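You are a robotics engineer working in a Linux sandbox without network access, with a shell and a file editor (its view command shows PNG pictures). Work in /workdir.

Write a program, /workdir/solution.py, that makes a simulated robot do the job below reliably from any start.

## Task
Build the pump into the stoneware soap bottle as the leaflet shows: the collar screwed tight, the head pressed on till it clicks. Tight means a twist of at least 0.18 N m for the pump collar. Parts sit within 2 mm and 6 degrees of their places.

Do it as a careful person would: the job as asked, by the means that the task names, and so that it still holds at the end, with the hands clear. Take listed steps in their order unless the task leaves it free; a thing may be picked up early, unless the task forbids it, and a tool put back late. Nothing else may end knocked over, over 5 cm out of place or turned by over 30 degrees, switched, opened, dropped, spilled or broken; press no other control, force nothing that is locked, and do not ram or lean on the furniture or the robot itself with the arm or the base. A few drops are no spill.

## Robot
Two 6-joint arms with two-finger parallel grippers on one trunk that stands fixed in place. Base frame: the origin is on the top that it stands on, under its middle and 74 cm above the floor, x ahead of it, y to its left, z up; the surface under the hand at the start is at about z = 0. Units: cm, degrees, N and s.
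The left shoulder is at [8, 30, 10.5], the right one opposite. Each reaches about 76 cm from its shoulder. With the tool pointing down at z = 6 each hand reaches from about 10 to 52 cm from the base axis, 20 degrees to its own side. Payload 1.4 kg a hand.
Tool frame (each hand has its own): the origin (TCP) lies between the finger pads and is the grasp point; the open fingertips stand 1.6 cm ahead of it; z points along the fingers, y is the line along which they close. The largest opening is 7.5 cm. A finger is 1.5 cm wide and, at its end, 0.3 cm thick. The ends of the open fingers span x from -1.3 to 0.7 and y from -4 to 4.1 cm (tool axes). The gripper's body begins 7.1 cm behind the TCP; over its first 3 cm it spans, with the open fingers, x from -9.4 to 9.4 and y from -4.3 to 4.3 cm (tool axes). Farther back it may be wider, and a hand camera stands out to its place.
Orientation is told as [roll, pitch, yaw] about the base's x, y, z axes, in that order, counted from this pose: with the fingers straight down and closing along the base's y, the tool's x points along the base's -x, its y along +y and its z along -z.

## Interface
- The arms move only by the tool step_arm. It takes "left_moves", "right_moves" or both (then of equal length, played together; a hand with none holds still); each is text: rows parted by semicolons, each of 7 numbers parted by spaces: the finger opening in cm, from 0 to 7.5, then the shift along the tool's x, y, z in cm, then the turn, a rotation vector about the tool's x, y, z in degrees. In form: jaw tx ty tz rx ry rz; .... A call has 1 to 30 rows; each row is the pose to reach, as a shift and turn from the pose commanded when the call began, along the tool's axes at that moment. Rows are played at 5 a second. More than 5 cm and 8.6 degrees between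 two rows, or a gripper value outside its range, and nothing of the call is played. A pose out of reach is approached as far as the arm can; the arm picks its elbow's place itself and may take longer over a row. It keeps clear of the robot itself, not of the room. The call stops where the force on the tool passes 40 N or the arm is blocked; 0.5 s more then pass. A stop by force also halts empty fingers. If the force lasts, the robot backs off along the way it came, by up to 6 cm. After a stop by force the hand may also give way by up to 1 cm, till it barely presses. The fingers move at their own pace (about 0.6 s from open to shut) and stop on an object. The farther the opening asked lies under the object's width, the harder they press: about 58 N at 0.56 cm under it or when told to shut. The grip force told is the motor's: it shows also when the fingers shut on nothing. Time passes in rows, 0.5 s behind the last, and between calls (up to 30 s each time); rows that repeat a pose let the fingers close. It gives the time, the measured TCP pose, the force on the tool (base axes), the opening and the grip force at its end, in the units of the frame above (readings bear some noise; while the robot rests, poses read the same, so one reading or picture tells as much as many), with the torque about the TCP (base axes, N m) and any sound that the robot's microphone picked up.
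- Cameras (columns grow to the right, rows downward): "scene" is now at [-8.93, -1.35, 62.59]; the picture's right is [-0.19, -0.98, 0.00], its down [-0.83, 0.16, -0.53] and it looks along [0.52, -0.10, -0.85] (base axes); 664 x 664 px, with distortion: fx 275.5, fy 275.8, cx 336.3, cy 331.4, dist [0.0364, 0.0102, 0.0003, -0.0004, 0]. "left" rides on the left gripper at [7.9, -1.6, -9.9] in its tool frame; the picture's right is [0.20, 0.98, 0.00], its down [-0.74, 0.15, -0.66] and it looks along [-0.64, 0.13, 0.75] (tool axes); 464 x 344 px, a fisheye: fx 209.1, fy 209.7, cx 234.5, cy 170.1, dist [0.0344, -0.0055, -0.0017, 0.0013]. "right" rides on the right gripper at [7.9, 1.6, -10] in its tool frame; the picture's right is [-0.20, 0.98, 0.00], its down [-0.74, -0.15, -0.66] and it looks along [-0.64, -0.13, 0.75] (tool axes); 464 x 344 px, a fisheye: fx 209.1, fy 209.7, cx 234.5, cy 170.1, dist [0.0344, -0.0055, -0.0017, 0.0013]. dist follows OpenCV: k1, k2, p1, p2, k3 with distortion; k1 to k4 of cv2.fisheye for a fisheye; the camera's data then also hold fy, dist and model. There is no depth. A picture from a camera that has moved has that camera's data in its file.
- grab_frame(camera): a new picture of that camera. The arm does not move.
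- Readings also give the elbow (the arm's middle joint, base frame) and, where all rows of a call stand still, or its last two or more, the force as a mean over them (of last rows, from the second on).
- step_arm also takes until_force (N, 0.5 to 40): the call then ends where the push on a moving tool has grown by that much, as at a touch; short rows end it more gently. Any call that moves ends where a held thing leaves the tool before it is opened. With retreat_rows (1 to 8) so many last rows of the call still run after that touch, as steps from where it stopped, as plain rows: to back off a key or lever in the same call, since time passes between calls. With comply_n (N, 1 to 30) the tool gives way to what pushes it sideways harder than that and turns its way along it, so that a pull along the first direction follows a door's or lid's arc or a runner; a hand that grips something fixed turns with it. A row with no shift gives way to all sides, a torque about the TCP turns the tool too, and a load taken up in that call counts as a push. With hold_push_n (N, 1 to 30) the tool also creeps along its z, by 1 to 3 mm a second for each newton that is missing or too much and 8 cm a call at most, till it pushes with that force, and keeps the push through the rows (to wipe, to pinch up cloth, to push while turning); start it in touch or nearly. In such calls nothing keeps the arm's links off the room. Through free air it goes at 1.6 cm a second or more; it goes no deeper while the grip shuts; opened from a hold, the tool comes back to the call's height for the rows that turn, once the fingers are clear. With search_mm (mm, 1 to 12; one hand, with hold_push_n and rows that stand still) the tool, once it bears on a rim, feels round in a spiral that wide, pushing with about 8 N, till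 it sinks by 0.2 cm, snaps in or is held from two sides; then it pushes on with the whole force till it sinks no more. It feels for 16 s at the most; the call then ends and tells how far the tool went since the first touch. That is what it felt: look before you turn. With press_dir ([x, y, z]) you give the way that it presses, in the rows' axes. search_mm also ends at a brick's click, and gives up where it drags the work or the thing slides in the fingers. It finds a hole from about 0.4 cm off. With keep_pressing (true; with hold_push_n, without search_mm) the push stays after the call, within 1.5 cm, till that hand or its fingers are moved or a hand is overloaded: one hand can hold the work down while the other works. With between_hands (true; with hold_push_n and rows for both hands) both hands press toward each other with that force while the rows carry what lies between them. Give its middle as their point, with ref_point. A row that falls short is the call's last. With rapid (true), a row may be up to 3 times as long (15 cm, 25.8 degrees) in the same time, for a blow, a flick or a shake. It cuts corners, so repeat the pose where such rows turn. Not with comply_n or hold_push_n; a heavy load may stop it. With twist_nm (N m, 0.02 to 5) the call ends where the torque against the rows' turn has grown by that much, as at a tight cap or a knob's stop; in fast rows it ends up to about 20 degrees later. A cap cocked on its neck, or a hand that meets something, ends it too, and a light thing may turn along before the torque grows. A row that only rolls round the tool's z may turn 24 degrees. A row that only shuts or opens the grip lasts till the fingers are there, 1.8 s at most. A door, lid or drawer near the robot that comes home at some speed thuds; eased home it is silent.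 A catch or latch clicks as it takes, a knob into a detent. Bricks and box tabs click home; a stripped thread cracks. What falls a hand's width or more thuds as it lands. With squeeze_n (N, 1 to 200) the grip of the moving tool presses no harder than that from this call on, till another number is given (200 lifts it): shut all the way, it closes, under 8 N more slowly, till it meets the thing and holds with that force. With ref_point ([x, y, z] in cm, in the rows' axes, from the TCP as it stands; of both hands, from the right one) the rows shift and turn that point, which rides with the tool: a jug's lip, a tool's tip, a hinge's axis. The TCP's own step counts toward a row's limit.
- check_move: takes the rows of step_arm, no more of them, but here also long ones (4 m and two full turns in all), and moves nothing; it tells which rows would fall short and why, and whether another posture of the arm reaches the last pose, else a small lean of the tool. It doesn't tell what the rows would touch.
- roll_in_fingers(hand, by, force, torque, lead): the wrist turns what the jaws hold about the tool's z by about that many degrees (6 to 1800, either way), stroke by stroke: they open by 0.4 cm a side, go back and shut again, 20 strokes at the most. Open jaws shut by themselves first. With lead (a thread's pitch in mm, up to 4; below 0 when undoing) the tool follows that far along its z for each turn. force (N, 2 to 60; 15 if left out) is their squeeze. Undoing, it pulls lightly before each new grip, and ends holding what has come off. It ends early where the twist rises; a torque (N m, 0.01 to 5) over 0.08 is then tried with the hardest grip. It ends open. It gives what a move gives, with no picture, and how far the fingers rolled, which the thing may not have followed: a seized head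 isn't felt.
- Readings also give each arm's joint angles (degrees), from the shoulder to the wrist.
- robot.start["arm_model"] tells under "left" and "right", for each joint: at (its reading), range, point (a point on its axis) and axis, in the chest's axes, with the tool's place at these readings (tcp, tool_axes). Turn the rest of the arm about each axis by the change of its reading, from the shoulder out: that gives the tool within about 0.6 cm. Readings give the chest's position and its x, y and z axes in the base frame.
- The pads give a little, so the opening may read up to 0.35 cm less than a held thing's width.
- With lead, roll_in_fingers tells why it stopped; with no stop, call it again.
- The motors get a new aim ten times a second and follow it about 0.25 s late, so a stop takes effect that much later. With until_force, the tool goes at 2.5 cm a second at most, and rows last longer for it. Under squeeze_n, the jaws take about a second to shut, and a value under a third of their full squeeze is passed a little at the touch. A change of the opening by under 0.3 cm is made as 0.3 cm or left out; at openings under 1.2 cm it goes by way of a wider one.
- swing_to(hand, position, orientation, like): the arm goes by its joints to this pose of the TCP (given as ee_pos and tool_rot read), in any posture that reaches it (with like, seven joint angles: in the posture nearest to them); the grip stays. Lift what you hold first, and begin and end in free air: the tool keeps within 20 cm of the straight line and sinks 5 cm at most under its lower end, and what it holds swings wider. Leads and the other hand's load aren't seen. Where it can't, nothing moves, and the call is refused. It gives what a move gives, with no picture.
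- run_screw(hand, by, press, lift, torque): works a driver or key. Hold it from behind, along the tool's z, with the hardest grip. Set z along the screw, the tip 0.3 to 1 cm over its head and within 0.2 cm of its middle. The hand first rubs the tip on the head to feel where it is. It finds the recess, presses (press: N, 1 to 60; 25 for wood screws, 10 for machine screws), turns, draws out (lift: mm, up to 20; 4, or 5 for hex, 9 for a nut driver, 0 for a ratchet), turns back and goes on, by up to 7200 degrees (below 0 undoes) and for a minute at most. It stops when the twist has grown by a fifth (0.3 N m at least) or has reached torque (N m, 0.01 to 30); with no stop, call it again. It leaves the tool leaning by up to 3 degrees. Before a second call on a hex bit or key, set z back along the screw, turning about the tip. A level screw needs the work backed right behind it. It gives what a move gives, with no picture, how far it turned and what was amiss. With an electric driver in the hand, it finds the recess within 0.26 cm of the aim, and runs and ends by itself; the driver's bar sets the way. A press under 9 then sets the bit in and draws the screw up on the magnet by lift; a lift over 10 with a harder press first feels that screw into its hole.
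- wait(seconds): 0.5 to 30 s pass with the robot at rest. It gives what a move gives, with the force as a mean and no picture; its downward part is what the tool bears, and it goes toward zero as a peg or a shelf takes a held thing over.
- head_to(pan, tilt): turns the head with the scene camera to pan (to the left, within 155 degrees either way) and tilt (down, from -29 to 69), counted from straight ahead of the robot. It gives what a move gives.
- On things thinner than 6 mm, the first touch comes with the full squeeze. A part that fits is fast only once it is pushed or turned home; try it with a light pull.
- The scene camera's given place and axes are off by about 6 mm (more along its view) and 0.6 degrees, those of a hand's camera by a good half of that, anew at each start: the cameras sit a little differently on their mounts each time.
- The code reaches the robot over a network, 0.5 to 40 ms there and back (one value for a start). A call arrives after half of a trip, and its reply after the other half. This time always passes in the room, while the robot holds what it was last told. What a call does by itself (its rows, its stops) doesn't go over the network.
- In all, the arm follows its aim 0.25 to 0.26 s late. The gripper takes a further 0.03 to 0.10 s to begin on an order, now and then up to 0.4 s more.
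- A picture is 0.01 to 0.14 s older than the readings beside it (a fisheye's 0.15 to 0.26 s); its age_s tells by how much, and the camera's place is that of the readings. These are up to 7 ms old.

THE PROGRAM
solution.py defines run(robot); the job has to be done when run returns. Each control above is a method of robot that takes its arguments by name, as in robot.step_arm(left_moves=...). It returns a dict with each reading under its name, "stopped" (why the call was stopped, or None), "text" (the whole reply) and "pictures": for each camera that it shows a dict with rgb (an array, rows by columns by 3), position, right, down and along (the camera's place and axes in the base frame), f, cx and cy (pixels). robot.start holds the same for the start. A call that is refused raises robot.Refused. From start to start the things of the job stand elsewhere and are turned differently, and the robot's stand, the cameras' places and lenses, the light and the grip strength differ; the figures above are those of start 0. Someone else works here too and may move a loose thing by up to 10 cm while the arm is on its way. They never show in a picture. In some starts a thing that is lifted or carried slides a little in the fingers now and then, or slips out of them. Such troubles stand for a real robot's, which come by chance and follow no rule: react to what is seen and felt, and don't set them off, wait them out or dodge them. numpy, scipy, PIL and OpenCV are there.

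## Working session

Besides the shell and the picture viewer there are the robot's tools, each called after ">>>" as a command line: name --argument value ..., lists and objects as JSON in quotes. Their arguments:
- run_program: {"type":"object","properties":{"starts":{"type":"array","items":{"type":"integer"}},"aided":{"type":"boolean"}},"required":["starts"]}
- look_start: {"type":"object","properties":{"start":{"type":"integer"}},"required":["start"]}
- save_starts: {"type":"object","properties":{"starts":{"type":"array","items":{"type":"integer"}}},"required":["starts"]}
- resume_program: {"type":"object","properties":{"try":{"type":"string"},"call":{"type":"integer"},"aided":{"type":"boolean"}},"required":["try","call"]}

Start 0 reads:
time_s: 0.0
left_ee_pos: [39.77, 29.34, 11.75]
left_tool_rot: [-0.7, 0.2, 0.1]
left_contact_force: [-0.5, 0.9, -0.5]
left_moment: [0.01, -0.01, 0.02]
left_finger_gap: 7.5
left_grasp_force: 0.1
left_joint angles: [0.6, 24.8, 0.0, 76.1, 79.3, 89.3, 0.8]
left_elbow: [19.11, 29.91, 34.5]
right_ee_pos: [39.74, -29.45, 12.52]
right_tool_rot: [0.6, 0.6, -0.4]
right_contact_force: [-0.7, 0.7, -0.3]
right_moment: [0.01, -0.01, -0.02]
right_finger_gap: 7.5
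right_grasp_force: 0.0
right_joint angles: [0.5, 25.3, 0.0, 73.7, 81.7, 89.4, 0.9]
right_elbow: [19.31, -29.88, 34.4]
chest position: [0.0, -0.02, 10.52]
chest axes: [[1.0, 0.0, 0.0], [0.0, 1.0, 0.0], [0.0, 0.0, 1.0]]
head pan, tilt: [-10.8, 58.0]
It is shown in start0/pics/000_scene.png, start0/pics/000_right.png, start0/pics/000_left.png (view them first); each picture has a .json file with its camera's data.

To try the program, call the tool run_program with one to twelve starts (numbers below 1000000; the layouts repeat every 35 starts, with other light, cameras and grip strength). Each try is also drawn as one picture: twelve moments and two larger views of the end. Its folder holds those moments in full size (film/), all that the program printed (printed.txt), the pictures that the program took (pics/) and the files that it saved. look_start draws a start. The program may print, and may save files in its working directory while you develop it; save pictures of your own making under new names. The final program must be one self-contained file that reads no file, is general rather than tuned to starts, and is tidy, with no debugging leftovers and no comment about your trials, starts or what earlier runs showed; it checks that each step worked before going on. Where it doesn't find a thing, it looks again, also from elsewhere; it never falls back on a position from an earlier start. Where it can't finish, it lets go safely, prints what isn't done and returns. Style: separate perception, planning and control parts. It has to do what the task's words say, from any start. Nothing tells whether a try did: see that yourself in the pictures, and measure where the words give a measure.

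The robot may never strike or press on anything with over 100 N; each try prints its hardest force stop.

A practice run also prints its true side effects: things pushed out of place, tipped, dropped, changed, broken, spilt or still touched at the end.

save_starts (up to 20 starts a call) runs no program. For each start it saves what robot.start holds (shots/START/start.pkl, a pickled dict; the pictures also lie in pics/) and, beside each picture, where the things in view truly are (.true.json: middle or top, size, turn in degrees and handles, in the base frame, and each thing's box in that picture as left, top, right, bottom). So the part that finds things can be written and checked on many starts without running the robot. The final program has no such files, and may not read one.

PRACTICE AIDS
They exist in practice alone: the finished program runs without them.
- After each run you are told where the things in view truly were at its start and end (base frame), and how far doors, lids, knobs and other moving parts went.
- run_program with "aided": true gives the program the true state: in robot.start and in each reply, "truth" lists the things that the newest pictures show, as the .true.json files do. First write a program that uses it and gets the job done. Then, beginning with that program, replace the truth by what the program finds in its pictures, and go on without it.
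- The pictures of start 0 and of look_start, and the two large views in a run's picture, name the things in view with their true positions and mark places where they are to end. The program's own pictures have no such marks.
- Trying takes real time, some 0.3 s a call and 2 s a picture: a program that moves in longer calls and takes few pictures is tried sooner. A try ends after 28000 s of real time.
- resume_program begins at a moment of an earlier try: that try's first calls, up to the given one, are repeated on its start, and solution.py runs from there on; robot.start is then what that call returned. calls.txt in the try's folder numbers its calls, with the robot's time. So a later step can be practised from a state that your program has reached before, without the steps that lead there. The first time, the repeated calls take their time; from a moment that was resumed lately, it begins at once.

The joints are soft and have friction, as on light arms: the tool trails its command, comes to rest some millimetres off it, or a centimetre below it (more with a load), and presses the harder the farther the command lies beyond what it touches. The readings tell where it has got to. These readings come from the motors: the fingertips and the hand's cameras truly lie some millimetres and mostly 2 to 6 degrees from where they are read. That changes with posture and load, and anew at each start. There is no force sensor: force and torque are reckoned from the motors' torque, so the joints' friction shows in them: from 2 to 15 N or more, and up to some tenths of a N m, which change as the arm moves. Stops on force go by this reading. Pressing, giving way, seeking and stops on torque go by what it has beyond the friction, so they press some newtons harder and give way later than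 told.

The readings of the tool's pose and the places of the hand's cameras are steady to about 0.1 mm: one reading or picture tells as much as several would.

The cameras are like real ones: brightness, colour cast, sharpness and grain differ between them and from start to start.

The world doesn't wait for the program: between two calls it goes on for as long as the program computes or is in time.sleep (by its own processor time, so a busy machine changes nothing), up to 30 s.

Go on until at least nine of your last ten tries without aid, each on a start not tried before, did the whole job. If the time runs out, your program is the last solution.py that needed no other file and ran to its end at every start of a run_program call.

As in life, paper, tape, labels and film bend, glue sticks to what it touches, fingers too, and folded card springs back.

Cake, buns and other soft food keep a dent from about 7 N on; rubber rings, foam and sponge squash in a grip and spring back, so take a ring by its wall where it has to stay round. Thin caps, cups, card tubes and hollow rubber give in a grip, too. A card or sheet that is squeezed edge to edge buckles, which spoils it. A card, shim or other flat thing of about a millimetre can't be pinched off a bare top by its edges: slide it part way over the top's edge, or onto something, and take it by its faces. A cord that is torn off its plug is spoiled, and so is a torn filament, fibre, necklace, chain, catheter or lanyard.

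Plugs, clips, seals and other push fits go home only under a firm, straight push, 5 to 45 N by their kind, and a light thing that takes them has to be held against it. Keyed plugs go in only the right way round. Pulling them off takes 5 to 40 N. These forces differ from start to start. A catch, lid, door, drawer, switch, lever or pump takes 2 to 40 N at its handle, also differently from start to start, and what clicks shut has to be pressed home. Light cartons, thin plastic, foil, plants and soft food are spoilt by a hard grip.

```bash
cd /workdir; ls -laR . | head -50; cat start0/pics/*.json; nproc; python3 -V; pip list 2>/dev/null
```

```text
.:
total 16
drwxr-xr-x  4 agent agent 4096 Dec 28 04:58 .
drwxr-xr-x 22 root  root  4096 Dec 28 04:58 ..
drwxr-xr-x  2 agent agent 4096 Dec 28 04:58 pics
drwxr-xr-x  3 agent agent 4096 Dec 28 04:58 start0

./pics:
total 8
drwxr-xr-x 2 agent agent 4096 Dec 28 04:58 .
drwxr-xr-x 4 agent agent 4096 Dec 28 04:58 ..

./start0:
total 12
drwxr-xr-x 3 agent agent 4096 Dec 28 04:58 .
drwxr-xr-x 4 agent agent 4096 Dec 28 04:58 ..
drwxr-xr-x 2 agent agent 4096 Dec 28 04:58 pics

./start0/pics:
total 1068
drwxr-xr-x 2 agent agent   4096 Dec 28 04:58 .
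drwxr-xr-x 3 agent agent   4096 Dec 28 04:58 ..
-rw-r--r-- 1 agent agent    272 Jan  1  1970 000_left.json
-rw-r--r-- 1 agent agent 224505 Jan  1  1970 000_left.png
-rw-r--r-- 1 agent agent    273 Jan  1  1970 000_right.json
-rw-r--r-- 1 agent agent 231103 Jan  1  1970 000_right.png
-rw-r--r-- 1 agent agent    274 Jan  1  1970 000_scene.json
-rw-r--r-- 1 agent agent 611753 Jan  1  1970 000_scene.png
{"position": [31.91, 27.83, 21.77], "right": [-0.2038, 0.9789, -0.0108], "down": [0.7407, 0.1614, 0.6521], "along": [0.6401, 0.1249, -0.758], "f": 209.1, "cx": 234.5, "cy": 170.1, "fy": 209.7, "dist": [0.0344, -0.0055, -0.0017, 0.0013], "model": "fisheye", "age_s": 0.204}{"position": [31.98, -27.89, 22.58], "right": [0.2115, 0.9774, 0.0086], "down": [0.7445, -0.1668, 0.6464], "along": [0.6332, -0.1303, -0.763], "f": 209.1, "cx": 234.5, "cy": 170.1, "fy": 209.7, "dist": [0.0344, -0.0055, -0.0017, 0.0013], "model": "fisheye", "age_s": 0.196}{"position": [-8.93, -1.35, 62.59], "right": [-0.1876, -0.9822, 0.0], "down": [-0.8333, 0.1592, -0.5293], "along": [0.5199, -0.0993, -0.8484], "f": 275.5, "cx": 336.3, "cy": 331.4, "fy": 275.8, "dist": [0.0364, 0.0102, 0.0003, -0.0004, 0], "model": "radial", "age_s": 0.031}2
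Python 3.13.15
```

View /workdir/start0/pics/000_scene.png

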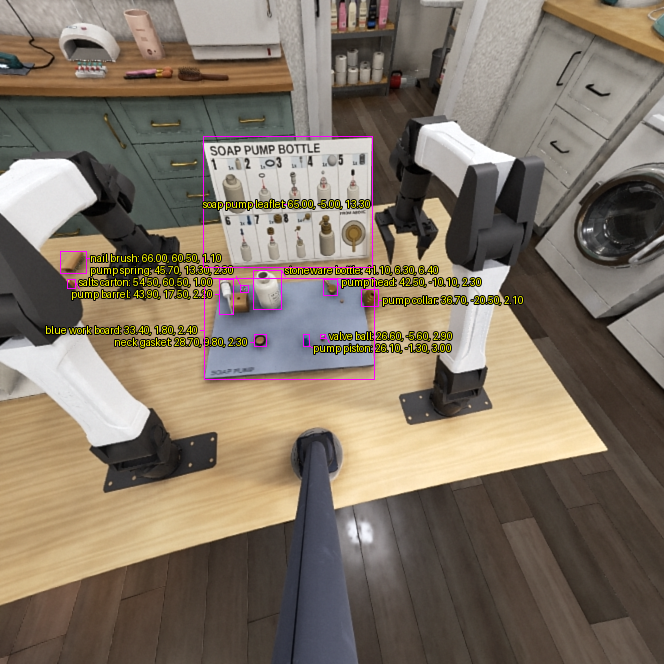

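View /workdir/start0/pics/000_right.png

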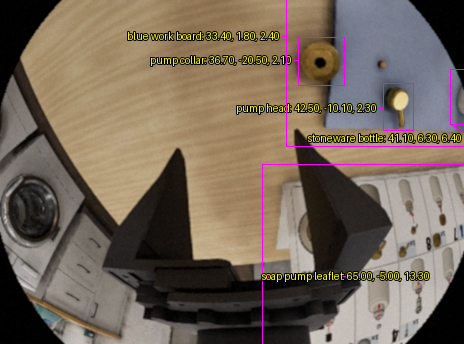

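View /workdir/start0/pics/000_left.png

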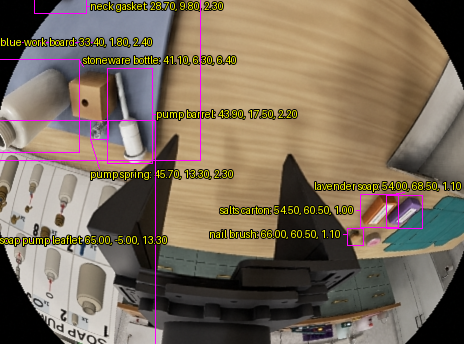

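>>> save_starts --starts '[0,1,2,3,4,5,6,7,8,9,10,11,12,13,14,15,16,17,18,19]'

```text
shots/0: start.pkl, pics/000_scene.true.json, pics/000_right.true.json, pics/000_left.true.json
shots/1: start.pkl, pics/000_scene.true.json, pics/000_right.true.json, pics/000_left.true.json
shots/2: start.pkl, pics/000_scene.true.json, pics/000_right.true.json, pics/000_left.true.json
shots/3: start.pkl, pics/000_scene.true.json, pics/000_right.true.json, pics/000_left.true.json
shots/4: start.pkl, pics/000_scene.true.json, pics/000_right.true.json, pics/000_left.true.json
shots/5: start.pkl, pics/000_scene.true.json, pics/000_right.true.json, pics/000_left.true.json
shots/6: start.pkl, pics/000_scene.true.json, pics/000_right.true.json, pics/000_left.true.json
shots/7: start.pkl, pics/000_scene.true.json, pics/000_right.true.json, pics/000_left.true.json
shots/8: start.pkl, pics/000_scene.true.json, pics/000_right.true.json, pics/000_left.true.json
shots/9: start.pkl, pics/000_scene.true.json, pics/000_right.true.json, pics/000_left.true.json
shots/10: start.pkl, pics/000_scene.true.json, pics/000_right.true.json, pics/000_left.true.json
shots/11: start.pkl, pics/000_scene.true.json, pics/000_right.true.json, pics/000_left.true.json
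shots/12: start.pkl, pics/000_scene.true.json, pics/000_right.true.json, pics/000_left.true.json
shots/13: start.pkl, pics/000_scene.true.json, pics/000_right.true.json, pics/000_left.true.json
shots/14: start.pkl, pics/000_scene.true.json, pics/000_right.true.json, pics/000_left.true.json
shots/15: start.pkl, pics/000_scene.true.json, pics/000_right.true.json, pics/000_left.true.json
shots/16: start.pkl, pics/000_scene.true.json, pics/000_right.true.json, pics/000_left.true.json
shots/17: start.pkl, pics/000_scene.true.json, pics/000_right.true.json, pics/000_left.true.json
shots/18: start.pkl, pics/000_scene.true.json, pics/000_right.true.json, pics/000_left.true.json
shots/19: start.pkl, pics/000_scene.true.json, pics/000_right.true.json, pics/000_left.true.json
```

```bash
cd /workdir; ls -R shots | head -30; ls pics | head; cat shots/0/*.true.json shots/0/pics/*.true.json | head -200; python3 -c "
import numpy, scipy, cv2, PIL; print(numpy.__version__, scipy.__version__, cv2.__version__, PIL.__version__)"; python3 -c "import matplotlib; print(matplotlib.__version__)"; free -g
```

```text
shots:
0
1
10
11
12
13
14
15
16
17
18
19
2
3
4
5
6
7
8
9

shots/0:
pics
start.pkl

shots/0/pics:
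000_left.json
000_left.png
000_left.true.json
{"time_s": 0.0, "things": [{"name": "stoneware bottle", "centre": [41.1, 6.3, 6.4], "size": [5.8, 5.8, 10.4], "yaw": -39.0, "tilt": 0, "foot_top_z": [1.2, 11.6], "box": [-11, 59, 79, 152]}, {"name": "neck gasket", "centre": [28.7, 9.8, 2.3], "size": [2.9, 2.9, 0.3], "yaw": -96.0, "tilt": 0, "foot_top_z": [2.1, 2.4], "box": [34, -42, 86, 13]}, {"name": "pump barrel", "centre": [43.9, 17.5, 2.2], "size": [2.9, 2.9, 10.8], "yaw": 100.0, "tilt": 84, "foot_top_z": [0.3, 4.2], "box": [107, 68, 152, 163]}, {"name": "valve ball", "centre": [26.6, -5.6, 2.9], "size": [1.2, 1.2, 1.2], "yaw": -96.0, "tilt": 0, "foot_top_z": [2.3, 3.5]}, {"name": "pump spring", "centre": [45.7, 13.3, 2.3], "size": [1.4, 1.5, 2.2], "yaw": 62.0, "tilt": 0, "foot_top_z": [1.2, 3.4], "box": [90, 120, 108, 139]}, {"name": "pump piston", "centre": [26.1, -1.3, 3.0], "size": [1.5, 1.5, 3.6], "yaw": -115.0, "tilt": 0, "foot_top_z": [1.2, 4.8]}, {"name": "pump collar", "centre": [36.7, -20.5, 2.1], "size": [3.7, 3.7, 2.9], "yaw": -13.0, "tilt": 22, "foot_top_z": [-0.1, 4.2]}, {"name": "pump head", "centre": [42.5, -10.1, 2.3], "size": [2.6, 5.7, 2.2], "yaw": 113.0, "tilt": 0, "foot_top_z": [1.2, 3.4]}, {"name": "blue work board", "centre": [33.4, 1.8, 2.4], "size": [40.0, 28.0, 4.8], "yaw": -96.0, "tilt": 0, "foot_top_z": [0.0, 4.8], "box": [-11, -75, 200, 160]}, {"name": "soap pump leaflet", "centre": [65.0, -5.0, 13.3], "size": [42.0, 19.3, 26.5], "yaw": -95.0, "tilt": 0, "foot_top_z": [0.0, 26.5], "box": [-10, 120, 155, 365]}, {"name": "salts carton", "centre": [54.5, 60.5, 1.0], "size": [7.0, 4.0, 2.0], "yaw": -175.0, "tilt": 0, "foot_top_z": [0.0, 2.0], "box": [360, 194, 398, 227]}, {"name": "nail brush", "centre": [66.0, 60.5, 1.1], "size": [7.0, 3.0, 2.1],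 "yaw": 170.0, "tilt": 0, "foot_top_z": [0.0, 2.1], "box": [347, 228, 363, 245]}, {"name": "lavender soap", "centre": [54.0, 68.5, 1.1], "size": [7.2, 4.4, 2.1], "yaw": 175.0, "tilt": 0, "foot_top_z": [0.0, 2.1], "box": [386, 195, 422, 228]}]}{"time_s": 0.0, "things": [{"name": "stoneware bottle", "centre": [41.1, 6.3, 6.4], "size": [5.8, 5.8, 10.4], "yaw": -39.0, "tilt": 0, "foot_top_z": [1.2, 11.6], "box": [450, 69, 477, 124]}, {"name": "neck gasket", "centre": [28.7, 9.8, 2.3], "size": [2.9, 2.9, 0.3], "yaw": -96.0, "tilt": 0, "foot_top_z": [2.1, 2.4]}, {"name": "pump barrel", "centre": [43.9, 17.5, 2.2], "size": [2.9, 2.9, 10.8], "yaw": 100.0, "tilt": 84, "foot_top_z": [0.3, 4.2]}, {"name": "valve ball", "centre": [26.6, -5.6, 2.9], "size": [1.2, 1.2, 1.2], "yaw": -96.0, "tilt": 0, "foot_top_z": [2.3, 3.5]}, {"name": "pump spring", "centre": [45.7, 13.3, 2.3], "size": [1.4, 1.5, 2.2], "yaw": 62.0, "tilt": 0, "foot_top_z": [1.2, 3.4]}, {"name": "pump piston", "centre": [26.1, -1.3, 3.0], "size": [1.5, 1.5, 3.6], "yaw": -115.0, "tilt": 0, "foot_top_z": [1.2, 4.8]}, {"name": "pump collar", "centre": [36.7, -20.5, 2.1], "size": [3.7, 3.7, 2.9], "yaw": -13.0, "tilt": 22, "foot_top_z": [-0.1, 4.2], "box": [298, 37, 344, 85]}, {"name": "pump head", "centre": [42.5, -10.1, 2.3], "size": [2.6, 5.7, 2.2], "yaw": 113.0, "tilt": 0, "foot_top_z": [1.2, 3.4], "box": [383, 83, 413, 130]}, {"name": "blue work board", "centre": [33.4, 1.8, 2.4], "size": [40.0, 28.0, 4.8], "yaw": -96.0, "tilt": 0, "foot_top_z": [0.0, 4.8], "box": [286, -73, 479, 146]}, {"name": "soap pump leaflet", "centre": [65.0, -5.0, 13.3], "size": [42.0, 19.3, 26.5], "yaw": -95.0, "tilt": 0, "foot_top_z": [0.0, 26.5], "box": [262, 164, 480, 392]}, {"name": "salts carton", "centre": [54.5, 60.5, 1.0], "size": [7.0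, 4.0, 2.0], "yaw": -175.0, "tilt": 0, "foot_top_z": [0.0, 2.0]}, {"name": "nail brush", "centre": [66.0, 60.5, 1.1], "size": [7.0, 3.0, 2.1], "yaw": 170.0, "tilt": 0, "foot_top_z": [0.0, 2.1]}, {"name": "lavender soap", "centre": [54.0, 68.5, 1.1], "size": [7.2, 4.4, 2.1], "yaw": 175.0, "tilt": 0, "foot_top_z": [0.0, 2.1]}]}{"time_s": 0.0, "things": [{"name": "stoneware bottle", "centre": [41.1, 6.3, 6.4], "size": [5.8, 5.8, 10.4], "yaw": -39.0, "tilt": 0, "foot_top_z": [1.2, 11.6], "box": [253, 270, 281, 309]}, {"name": "neck gasket", "centre": [28.7, 9.8, 2.3], "size": [2.9, 2.9, 0.3], "yaw": -96.0, "tilt": 0, "foot_top_z": [2.1, 2.4], "box": [254, 334, 266, 346]}, {"name": "pump barrel", "centre": [43.9, 17.5, 2.2], "size": [2.9, 2.9, 10.8], "yaw": 100.0, "tilt": 84, "foot_top_z": [0.3, 4.2], "box": [219, 279, 233, 314]}, {"name": "valve ball", "centre": [26.6, -5.6, 2.9], "size": [1.2, 1.2, 1.2], "yaw": -96.0, "tilt": 0, "foot_top_z": [2.3, 3.5], "box": [320, 334, 325, 338]}, {"name": "pump spring", "centre": [45.7, 13.3, 2.3], "size": [1.4, 1.5, 2.2], "yaw": 62.0, "tilt": 0, "foot_top_z": [1.2, 3.4], "box": [240, 285, 248, 292]}, {"name": "pump piston", "centre": [26.1, -1.3, 3.0], "size": [1.5, 1.5, 3.6], "yaw": -115.0, "tilt": 0, "foot_top_z": [1.2, 4.8], "box": [303, 334, 309, 346]}, {"name": "pump collar", "centre": [36.7, -20.5, 2.1], "size": [3.7, 3.7, 2.9], "yaw": -13.0, "tilt": 22, "foot_top_z": [-0.1, 4.2], "box": [361, 289, 378, 306]}, {"name": "pump head", "centre": [42.5, -10.1, 2.3], "size": [2.6, 5.7, 2.2], "yaw": 113.0, "tilt": 0, "foot_top_z": [1.2, 3.4], "box": [323, 279, 337, 295]}, {"name": "blue work board", "centre": [33.4, 1.8, 2.4], "size": [40.0, 28.0, 4.8], "yaw": -96.0, "tilt": 0, "foot_top_z": [0.0, 4.8], "box": [204, 278, 374, 379]}, {"name":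 "soap pump leaflet", "centre": [65.0, -5.0, 13.3], "size": [42.0, 19.3, 26.5], "yaw": -95.0, "tilt": 0, "foot_top_z": [0.0, 26.5], "box": [203, 136, 372, 267]}, {"name": "salts carton", "centre": [54.5, 60.5, 1.0], "size": [7.0, 4.0, 2.0], "yaw": -175.0, "tilt": 0, "foot_top_z": [0.0, 2.0], "box": [67, 279, 75, 288]}, {"name": "nail brush", "centre": [66.0, 60.5, 1.1], "size": [7.0, 3.0, 2.1], "yaw": 170.0, "tilt": 0, "foot_top_z": [0.0, 2.1], "box": [60, 251, 86, 273]}, {"name": "lavender soap", "centre": [54.0, 68.5, 1.1], "size": [7.2, 4.4, 2.1], "yaw": 175.0, "tilt": 0, "foot_top_z": [0.0, 2.1]}]}2.3.5 1.16.1 4.12.0 12.3.0
               total        used        free      shared  buff/cache   available
Mem:               3           0           3           0           0           3
Swap:              0           0           0cat: 'shots/0/*.true.json': No such file or directory
Traceback (most recent call last):
  File "<string>", line 1, in <module>
    import matplotlib; print(matplotlib.__version__)
    ^^^^^^^^^^^^^^^^^
ModuleNotFoundError: No module named 'matplotlib'
```

```bash
cd /workdir; mkdir -p tmp; python3 -c "
import pickle, cv2, numpy as np
s=pickle.load(open('shots/0/start.pkl','rb'))
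for k,v in s.items():
    if k=='pictures':
        for c,p in v.items():
            print(c,{a:(b if a!='rgb' else b.shape) for a,b in p.items()})
    else: print(k, v)
im=s['pictures']['scene']['rgb']
c=cv2.resize(im[125:390,190:390],None,fx=5,fy=5,interpolation=cv2.INTER_CUBIC)
cv2.imwrite('tmp/a.png',c[...,::-1])
ims=[]
for i in range(20):
    s=pickle.load(open(f'shots/{i}/start.pkl','rb'))
    ims.append(cv2.resize(s['pictures']['scene']['rgb'][100:480,130:530],(400,380)))
cv2.imwrite('tmp/b.png',np.vstack([np.hstack(ims[i*5:i*5+5]) for i in range(4)])[...,::-1])
"
```

```text
stopped None
text time_s: 0.0
left_ee_pos: [39.77, 29.34, 11.75]
left_tool_rot: [-0.7, 0.2, 0.1]
left_contact_force: [-0.5, 0.9, -0.5]
left_moment: [0.01, -0.01, 0.02]
left_finger_gap: 7.5
left_grasp_force: 0.1
left_joint angles: [0.6, 24.8, 0.0, 76.1, 79.3, 89.3, 0.8]
left_elbow: [19.11, 29.91, 34.5]
right_ee_pos: [39.74, -29.45, 12.52]
right_tool_rot: [0.6, 0.6, -0.4]
right_contact_force: [-0.7, 0.7, -0.3]
right_moment: [0.01, -0.01, -0.02]
right_finger_gap: 7.5
right_grasp_force: 0.0
right_joint angles: [0.5, 25.3, 0.0, 73.7, 81.7, 89.4, 0.9]
right_elbow: [19.31, -29.88, 34.4]
chest position: [0.0, -0.02, 10.52]
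chest axes: [[1.0, 0.0, 0.0], [0.0, 1.0, 0.0], [0.0, 0.0, 1.0]]
head pan, tilt: [-10.8, 58.0]
time_s 0.0
left_ee_pos [39.77, 29.34, 11.75]
left_tool_rot [-0.7, 0.2, 0.1]
left_contact_force [-0.5, 0.9, -0.5]
left_moment [0.01, -0.01, 0.02]
left_finger_gap 7.5
left_grasp_force 0.1
left_joint angles [0.6, 24.8, 0.0, 76.1, 79.3, 89.3, 0.8]
left_elbow [19.11, 29.91, 34.5]
right_ee_pos [39.74, -29.45, 12.52]
right_tool_rot [0.6, 0.6, -0.4]
right_contact_force [-0.7, 0.7, -0.3]
right_moment [0.01, -0.01, -0.02]
right_finger_gap 7.5
right_grasp_force 0.0
right_joint angles [0.5, 25.3, 0.0, 73.7, 81.7, 89.4, 0.9]
right_elbow [19.31, -29.88, 34.4]
chest position [0.0, -0.02, 10.52]
chest axes [[1.0, 0.0, 0.0], [0.0, 1.0, 0.0], [0.0, 0.0, 1.0]]
head pan, tilt [-10.8, 58.0]
scene {'position': array([-8.93, -1.35, 62.59]), 'right': array([-0.1876, -0.9822,  0.    ]), 'down': array([-0.8333,  0.1592, -0.5293]), 'along': array([ 0.5199, -0.0993, -0.8484]), 'f': 275.5, 'cx': 336.3, 'cy': 331.4, 'fy': 275.8, 'dist': array([ 0.0364,  0.0102,  0.0003, -0.0004,  0.    ]), 'model': 'radial', 'age_s': 0.031, 'rgb': (664, 664, 3)}
right {'position': array([ 31.98, -27.89,  22.58]), 'right': array([0.2115, 0.9774, 0.0086]), 'down': array([ 0.7445, -0.1668,  0.6464]), 'along': array([ 0.6332, -0.1303, -0.763 ]), 'f': 209.1, 'cx': 234.5, 'cy': 170.1, 'fy': 209.7, 'dist': array([ 0.0344, -0.0055, -0.0017,  0.0013]), 'model': 'fisheye', 'age_s': 0.196, 'rgb': (344, 464, 3)}
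left {'position': array([31.91, 27.83, 21.77]), 'right': array([-0.2038,  0.9789, -0.0108]), 'down': array([0.7407, 0.1614, 0.6521]), 'along': array([ 0.6401,  0.1249, -0.758 ]), 'f': 209.1, 'cx': 234.5, 'cy': 170.1, 'fy': 209.7, 'dist': array([ 0.0344, -0.0055, -0.0017,  0.0013]), 'model': 'fisheye', 'age_s': 0.204, 'rgb': (344, 464, 3)}
arm_model {'left': {'at': [0.64, 24.76, 0.0, 76.12, 79.31, 89.31, 0.76], 'range': [[-148.0, 173.0], [-88.0, 118.0], [0.0, 0.0], [2.0, 175.0], [-88.0, 88.0], [2.0, 178.0], [-118.0, 118.0]], 'point': [[6.0, 30.0, -4.09], [8.0, 29.98, 0.0], [8.0, 29.98, 0.0], [19.06, 29.85, 23.98], [44.25, 29.57, 25.24], [48.17, 29.53, 17.83], [44.21, 29.53, 14.31]], 'axis': [[0.0, 0.0, -1.0], [0.0112, 0.9999, 0.0], [0.0, 0.0, 0.0], [0.0112, 0.9999, 0.0], [0.0112, 0.9999, 0.0], [0.9999, -0.0112, -0.0034], [0.0035, 0.012, 0.9999]], 'slides': [False, False, False, False, False, False, False], 'tcp': [39.76, 29.36, 1.23], 'tool_axes': [[-1.0, -0.0021, 0.0035], [-0.0021, 0.9999, -0.012], [-0.0035, -0.012, -0.9999]]}, 'right': {'at': [0.52, 25.26, 0.0, 73.69, 81.68, 89.35, 0.93], 'range': [[-148.0, 173.0], [-88.0, 118.0], [0.0, 0.0], [2.0, 175.0], [-88.0, 88.0], [2.0, 178.0], [-118.0, 118.0]], 'point': [[6.0, -30.0, -4.09], [8.0, -29.98, 0.0], [8.0, -29.98, 0.0], [19.26, -29.88, 23.88], [44.4, -29.65, 26.0], [48.27, -29.62, 18.56], [44.28, -29.61, 15.07]], 'axis': [[0.0, 0.0, 1.0], [-0.0091, 1.0, 0.0], [0.0, 0.0, 0.0], [-0.0091, 1.0, 0.0], [-0.0091, 1.0, 0.0], [-0.9999, -0.0091, 0.011], [-0.0111, 0.0112, -0.9999]], 'slides': [False, False, False, False, False, False, False], 'tcp': [39.73, -29.44, 2.02], 'tool_axes': [[-0.9999, 0.0071, 0.0111], [0.0072, 0.9999, 0.0111], [-0.0111, 0.0112, -0.9999]]}}
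```

View /workdir/tmp/a.png

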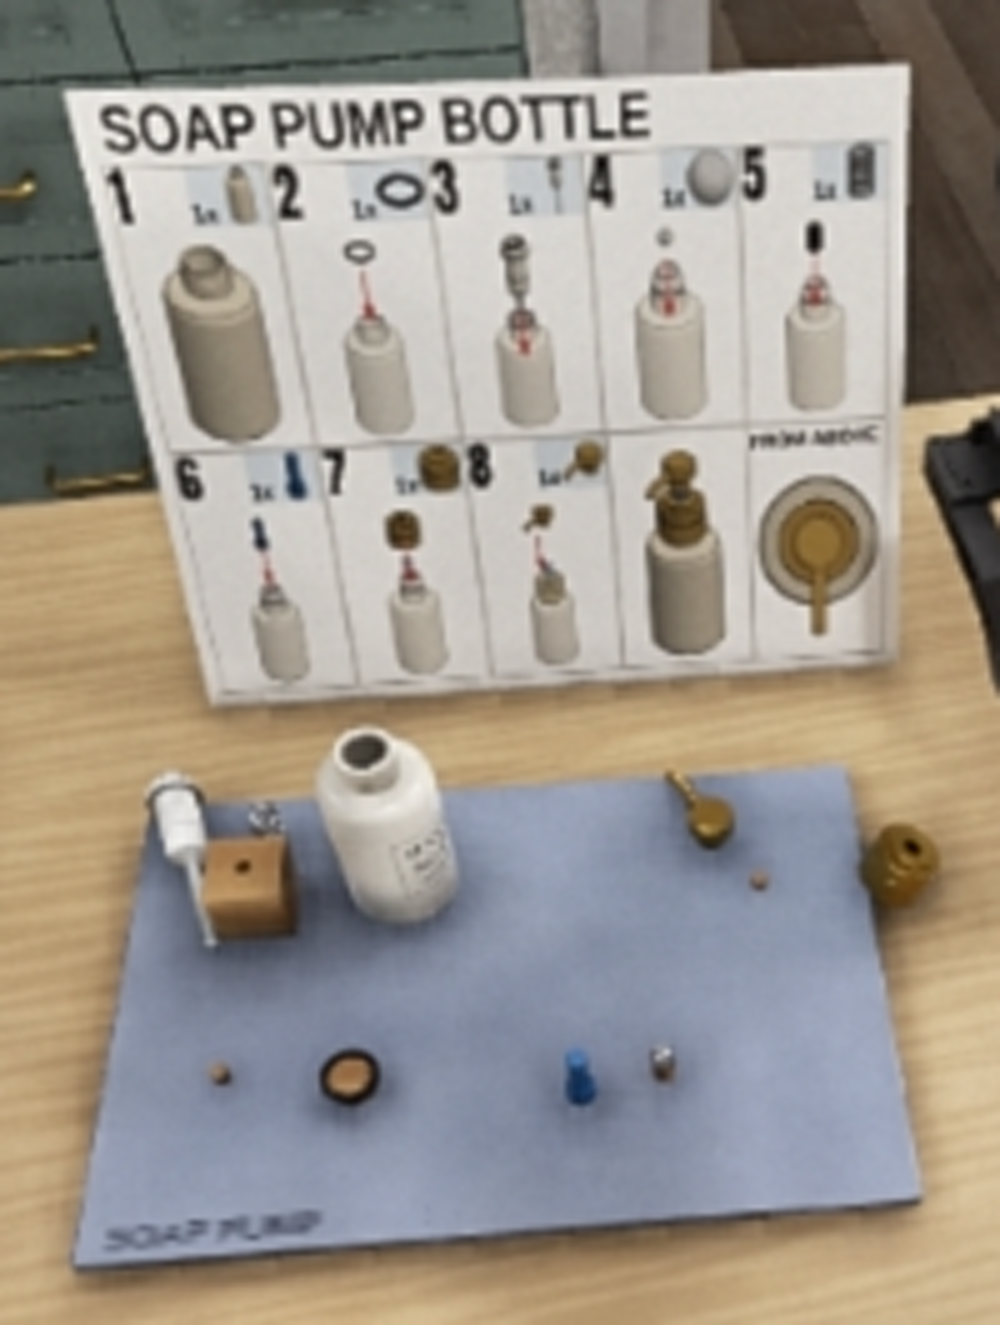

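View /workdir/tmp/b.png

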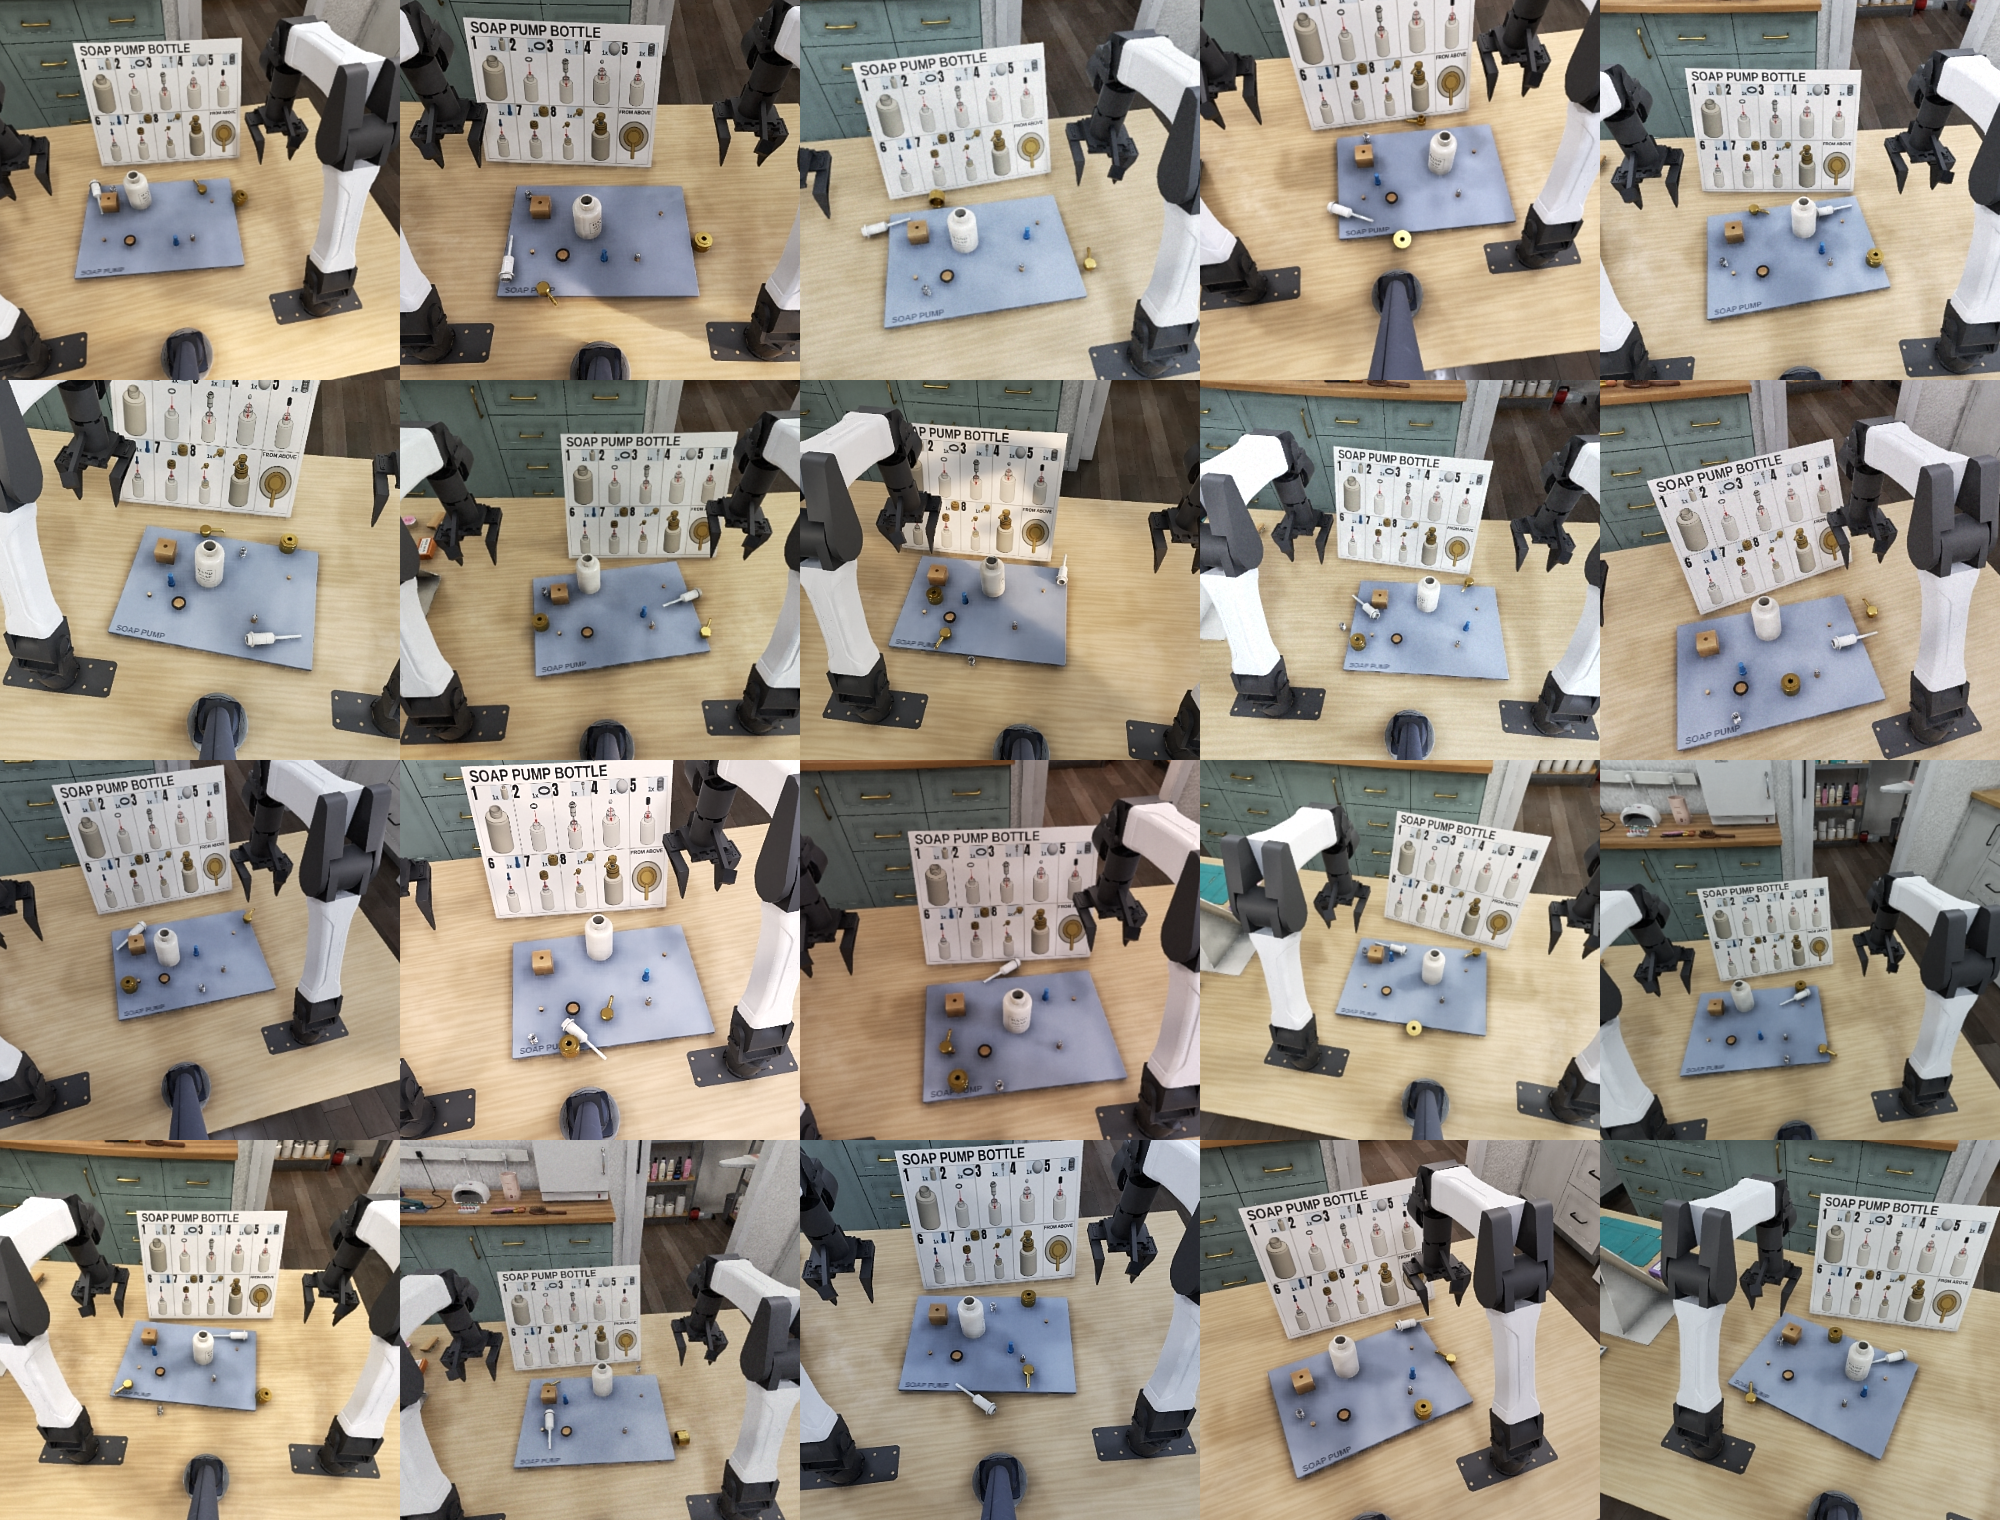

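>>> save_starts --starts '[20,21,22,23,24,25,26,27,28,29,30,31,32,33,34,35,36,37,38,39]'

```text
shots/20: start.pkl, pics/000_scene.true.json, pics/000_right.true.json, pics/000_left.true.json
shots/21: start.pkl, pics/000_scene.true.json, pics/000_right.true.json, pics/000_left.true.json
shots/22: start.pkl, pics/000_scene.true.json, pics/000_right.true.json, pics/000_left.true.json
shots/23: start.pkl, pics/000_scene.true.json, pics/000_right.true.json, pics/000_left.true.json
shots/24: start.pkl, pics/000_scene.true.json, pics/000_right.true.json, pics/000_left.true.json
shots/25: start.pkl, pics/000_scene.true.json, pics/000_right.true.json, pics/000_left.true.json
shots/26: start.pkl, pics/000_scene.true.json, pics/000_right.true.json, pics/000_left.true.json
shots/27: start.pkl, pics/000_scene.true.json, pics/000_right.true.json, pics/000_left.true.json
shots/28: start.pkl, pics/000_scene.true.json, pics/000_right.true.json, pics/000_left.true.json
shots/29: start.pkl, pics/000_scene.true.json, pics/000_right.true.json, pics/000_left.true.json
shots/30: start.pkl, pics/000_scene.true.json, pics/000_right.true.json, pics/000_left.true.json
shots/31: start.pkl, pics/000_scene.true.json, pics/000_right.true.json, pics/000_left.true.json
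shots/32: start.pkl, pics/000_scene.true.json, pics/000_right.true.json, pics/000_left.true.json
shots/33: start.pkl, pics/000_scene.true.json, pics/000_right.true.json, pics/000_left.true.json
shots/34: start.pkl, pics/000_scene.true.json, pics/000_right.true.json, pics/000_left.true.json
shots/35: start.pkl, pics/000_scene.true.json, pics/000_right.true.json, pics/000_left.true.json
shots/36: start.pkl, pics/000_scene.true.json, pics/000_right.true.json, pics/000_left.true.json
shots/37: start.pkl, pics/000_scene.true.json, pics/000_right.true.json, pics/000_left.true.json
shots/38: start.pkl, pics/000_scene.true.json, pics/000_right.true.json, pics/000_left.true.json
shots/39: start.pkl, pics/000_scene.true.json, pics/000_right.true.json, pics/000_left.true.json
```

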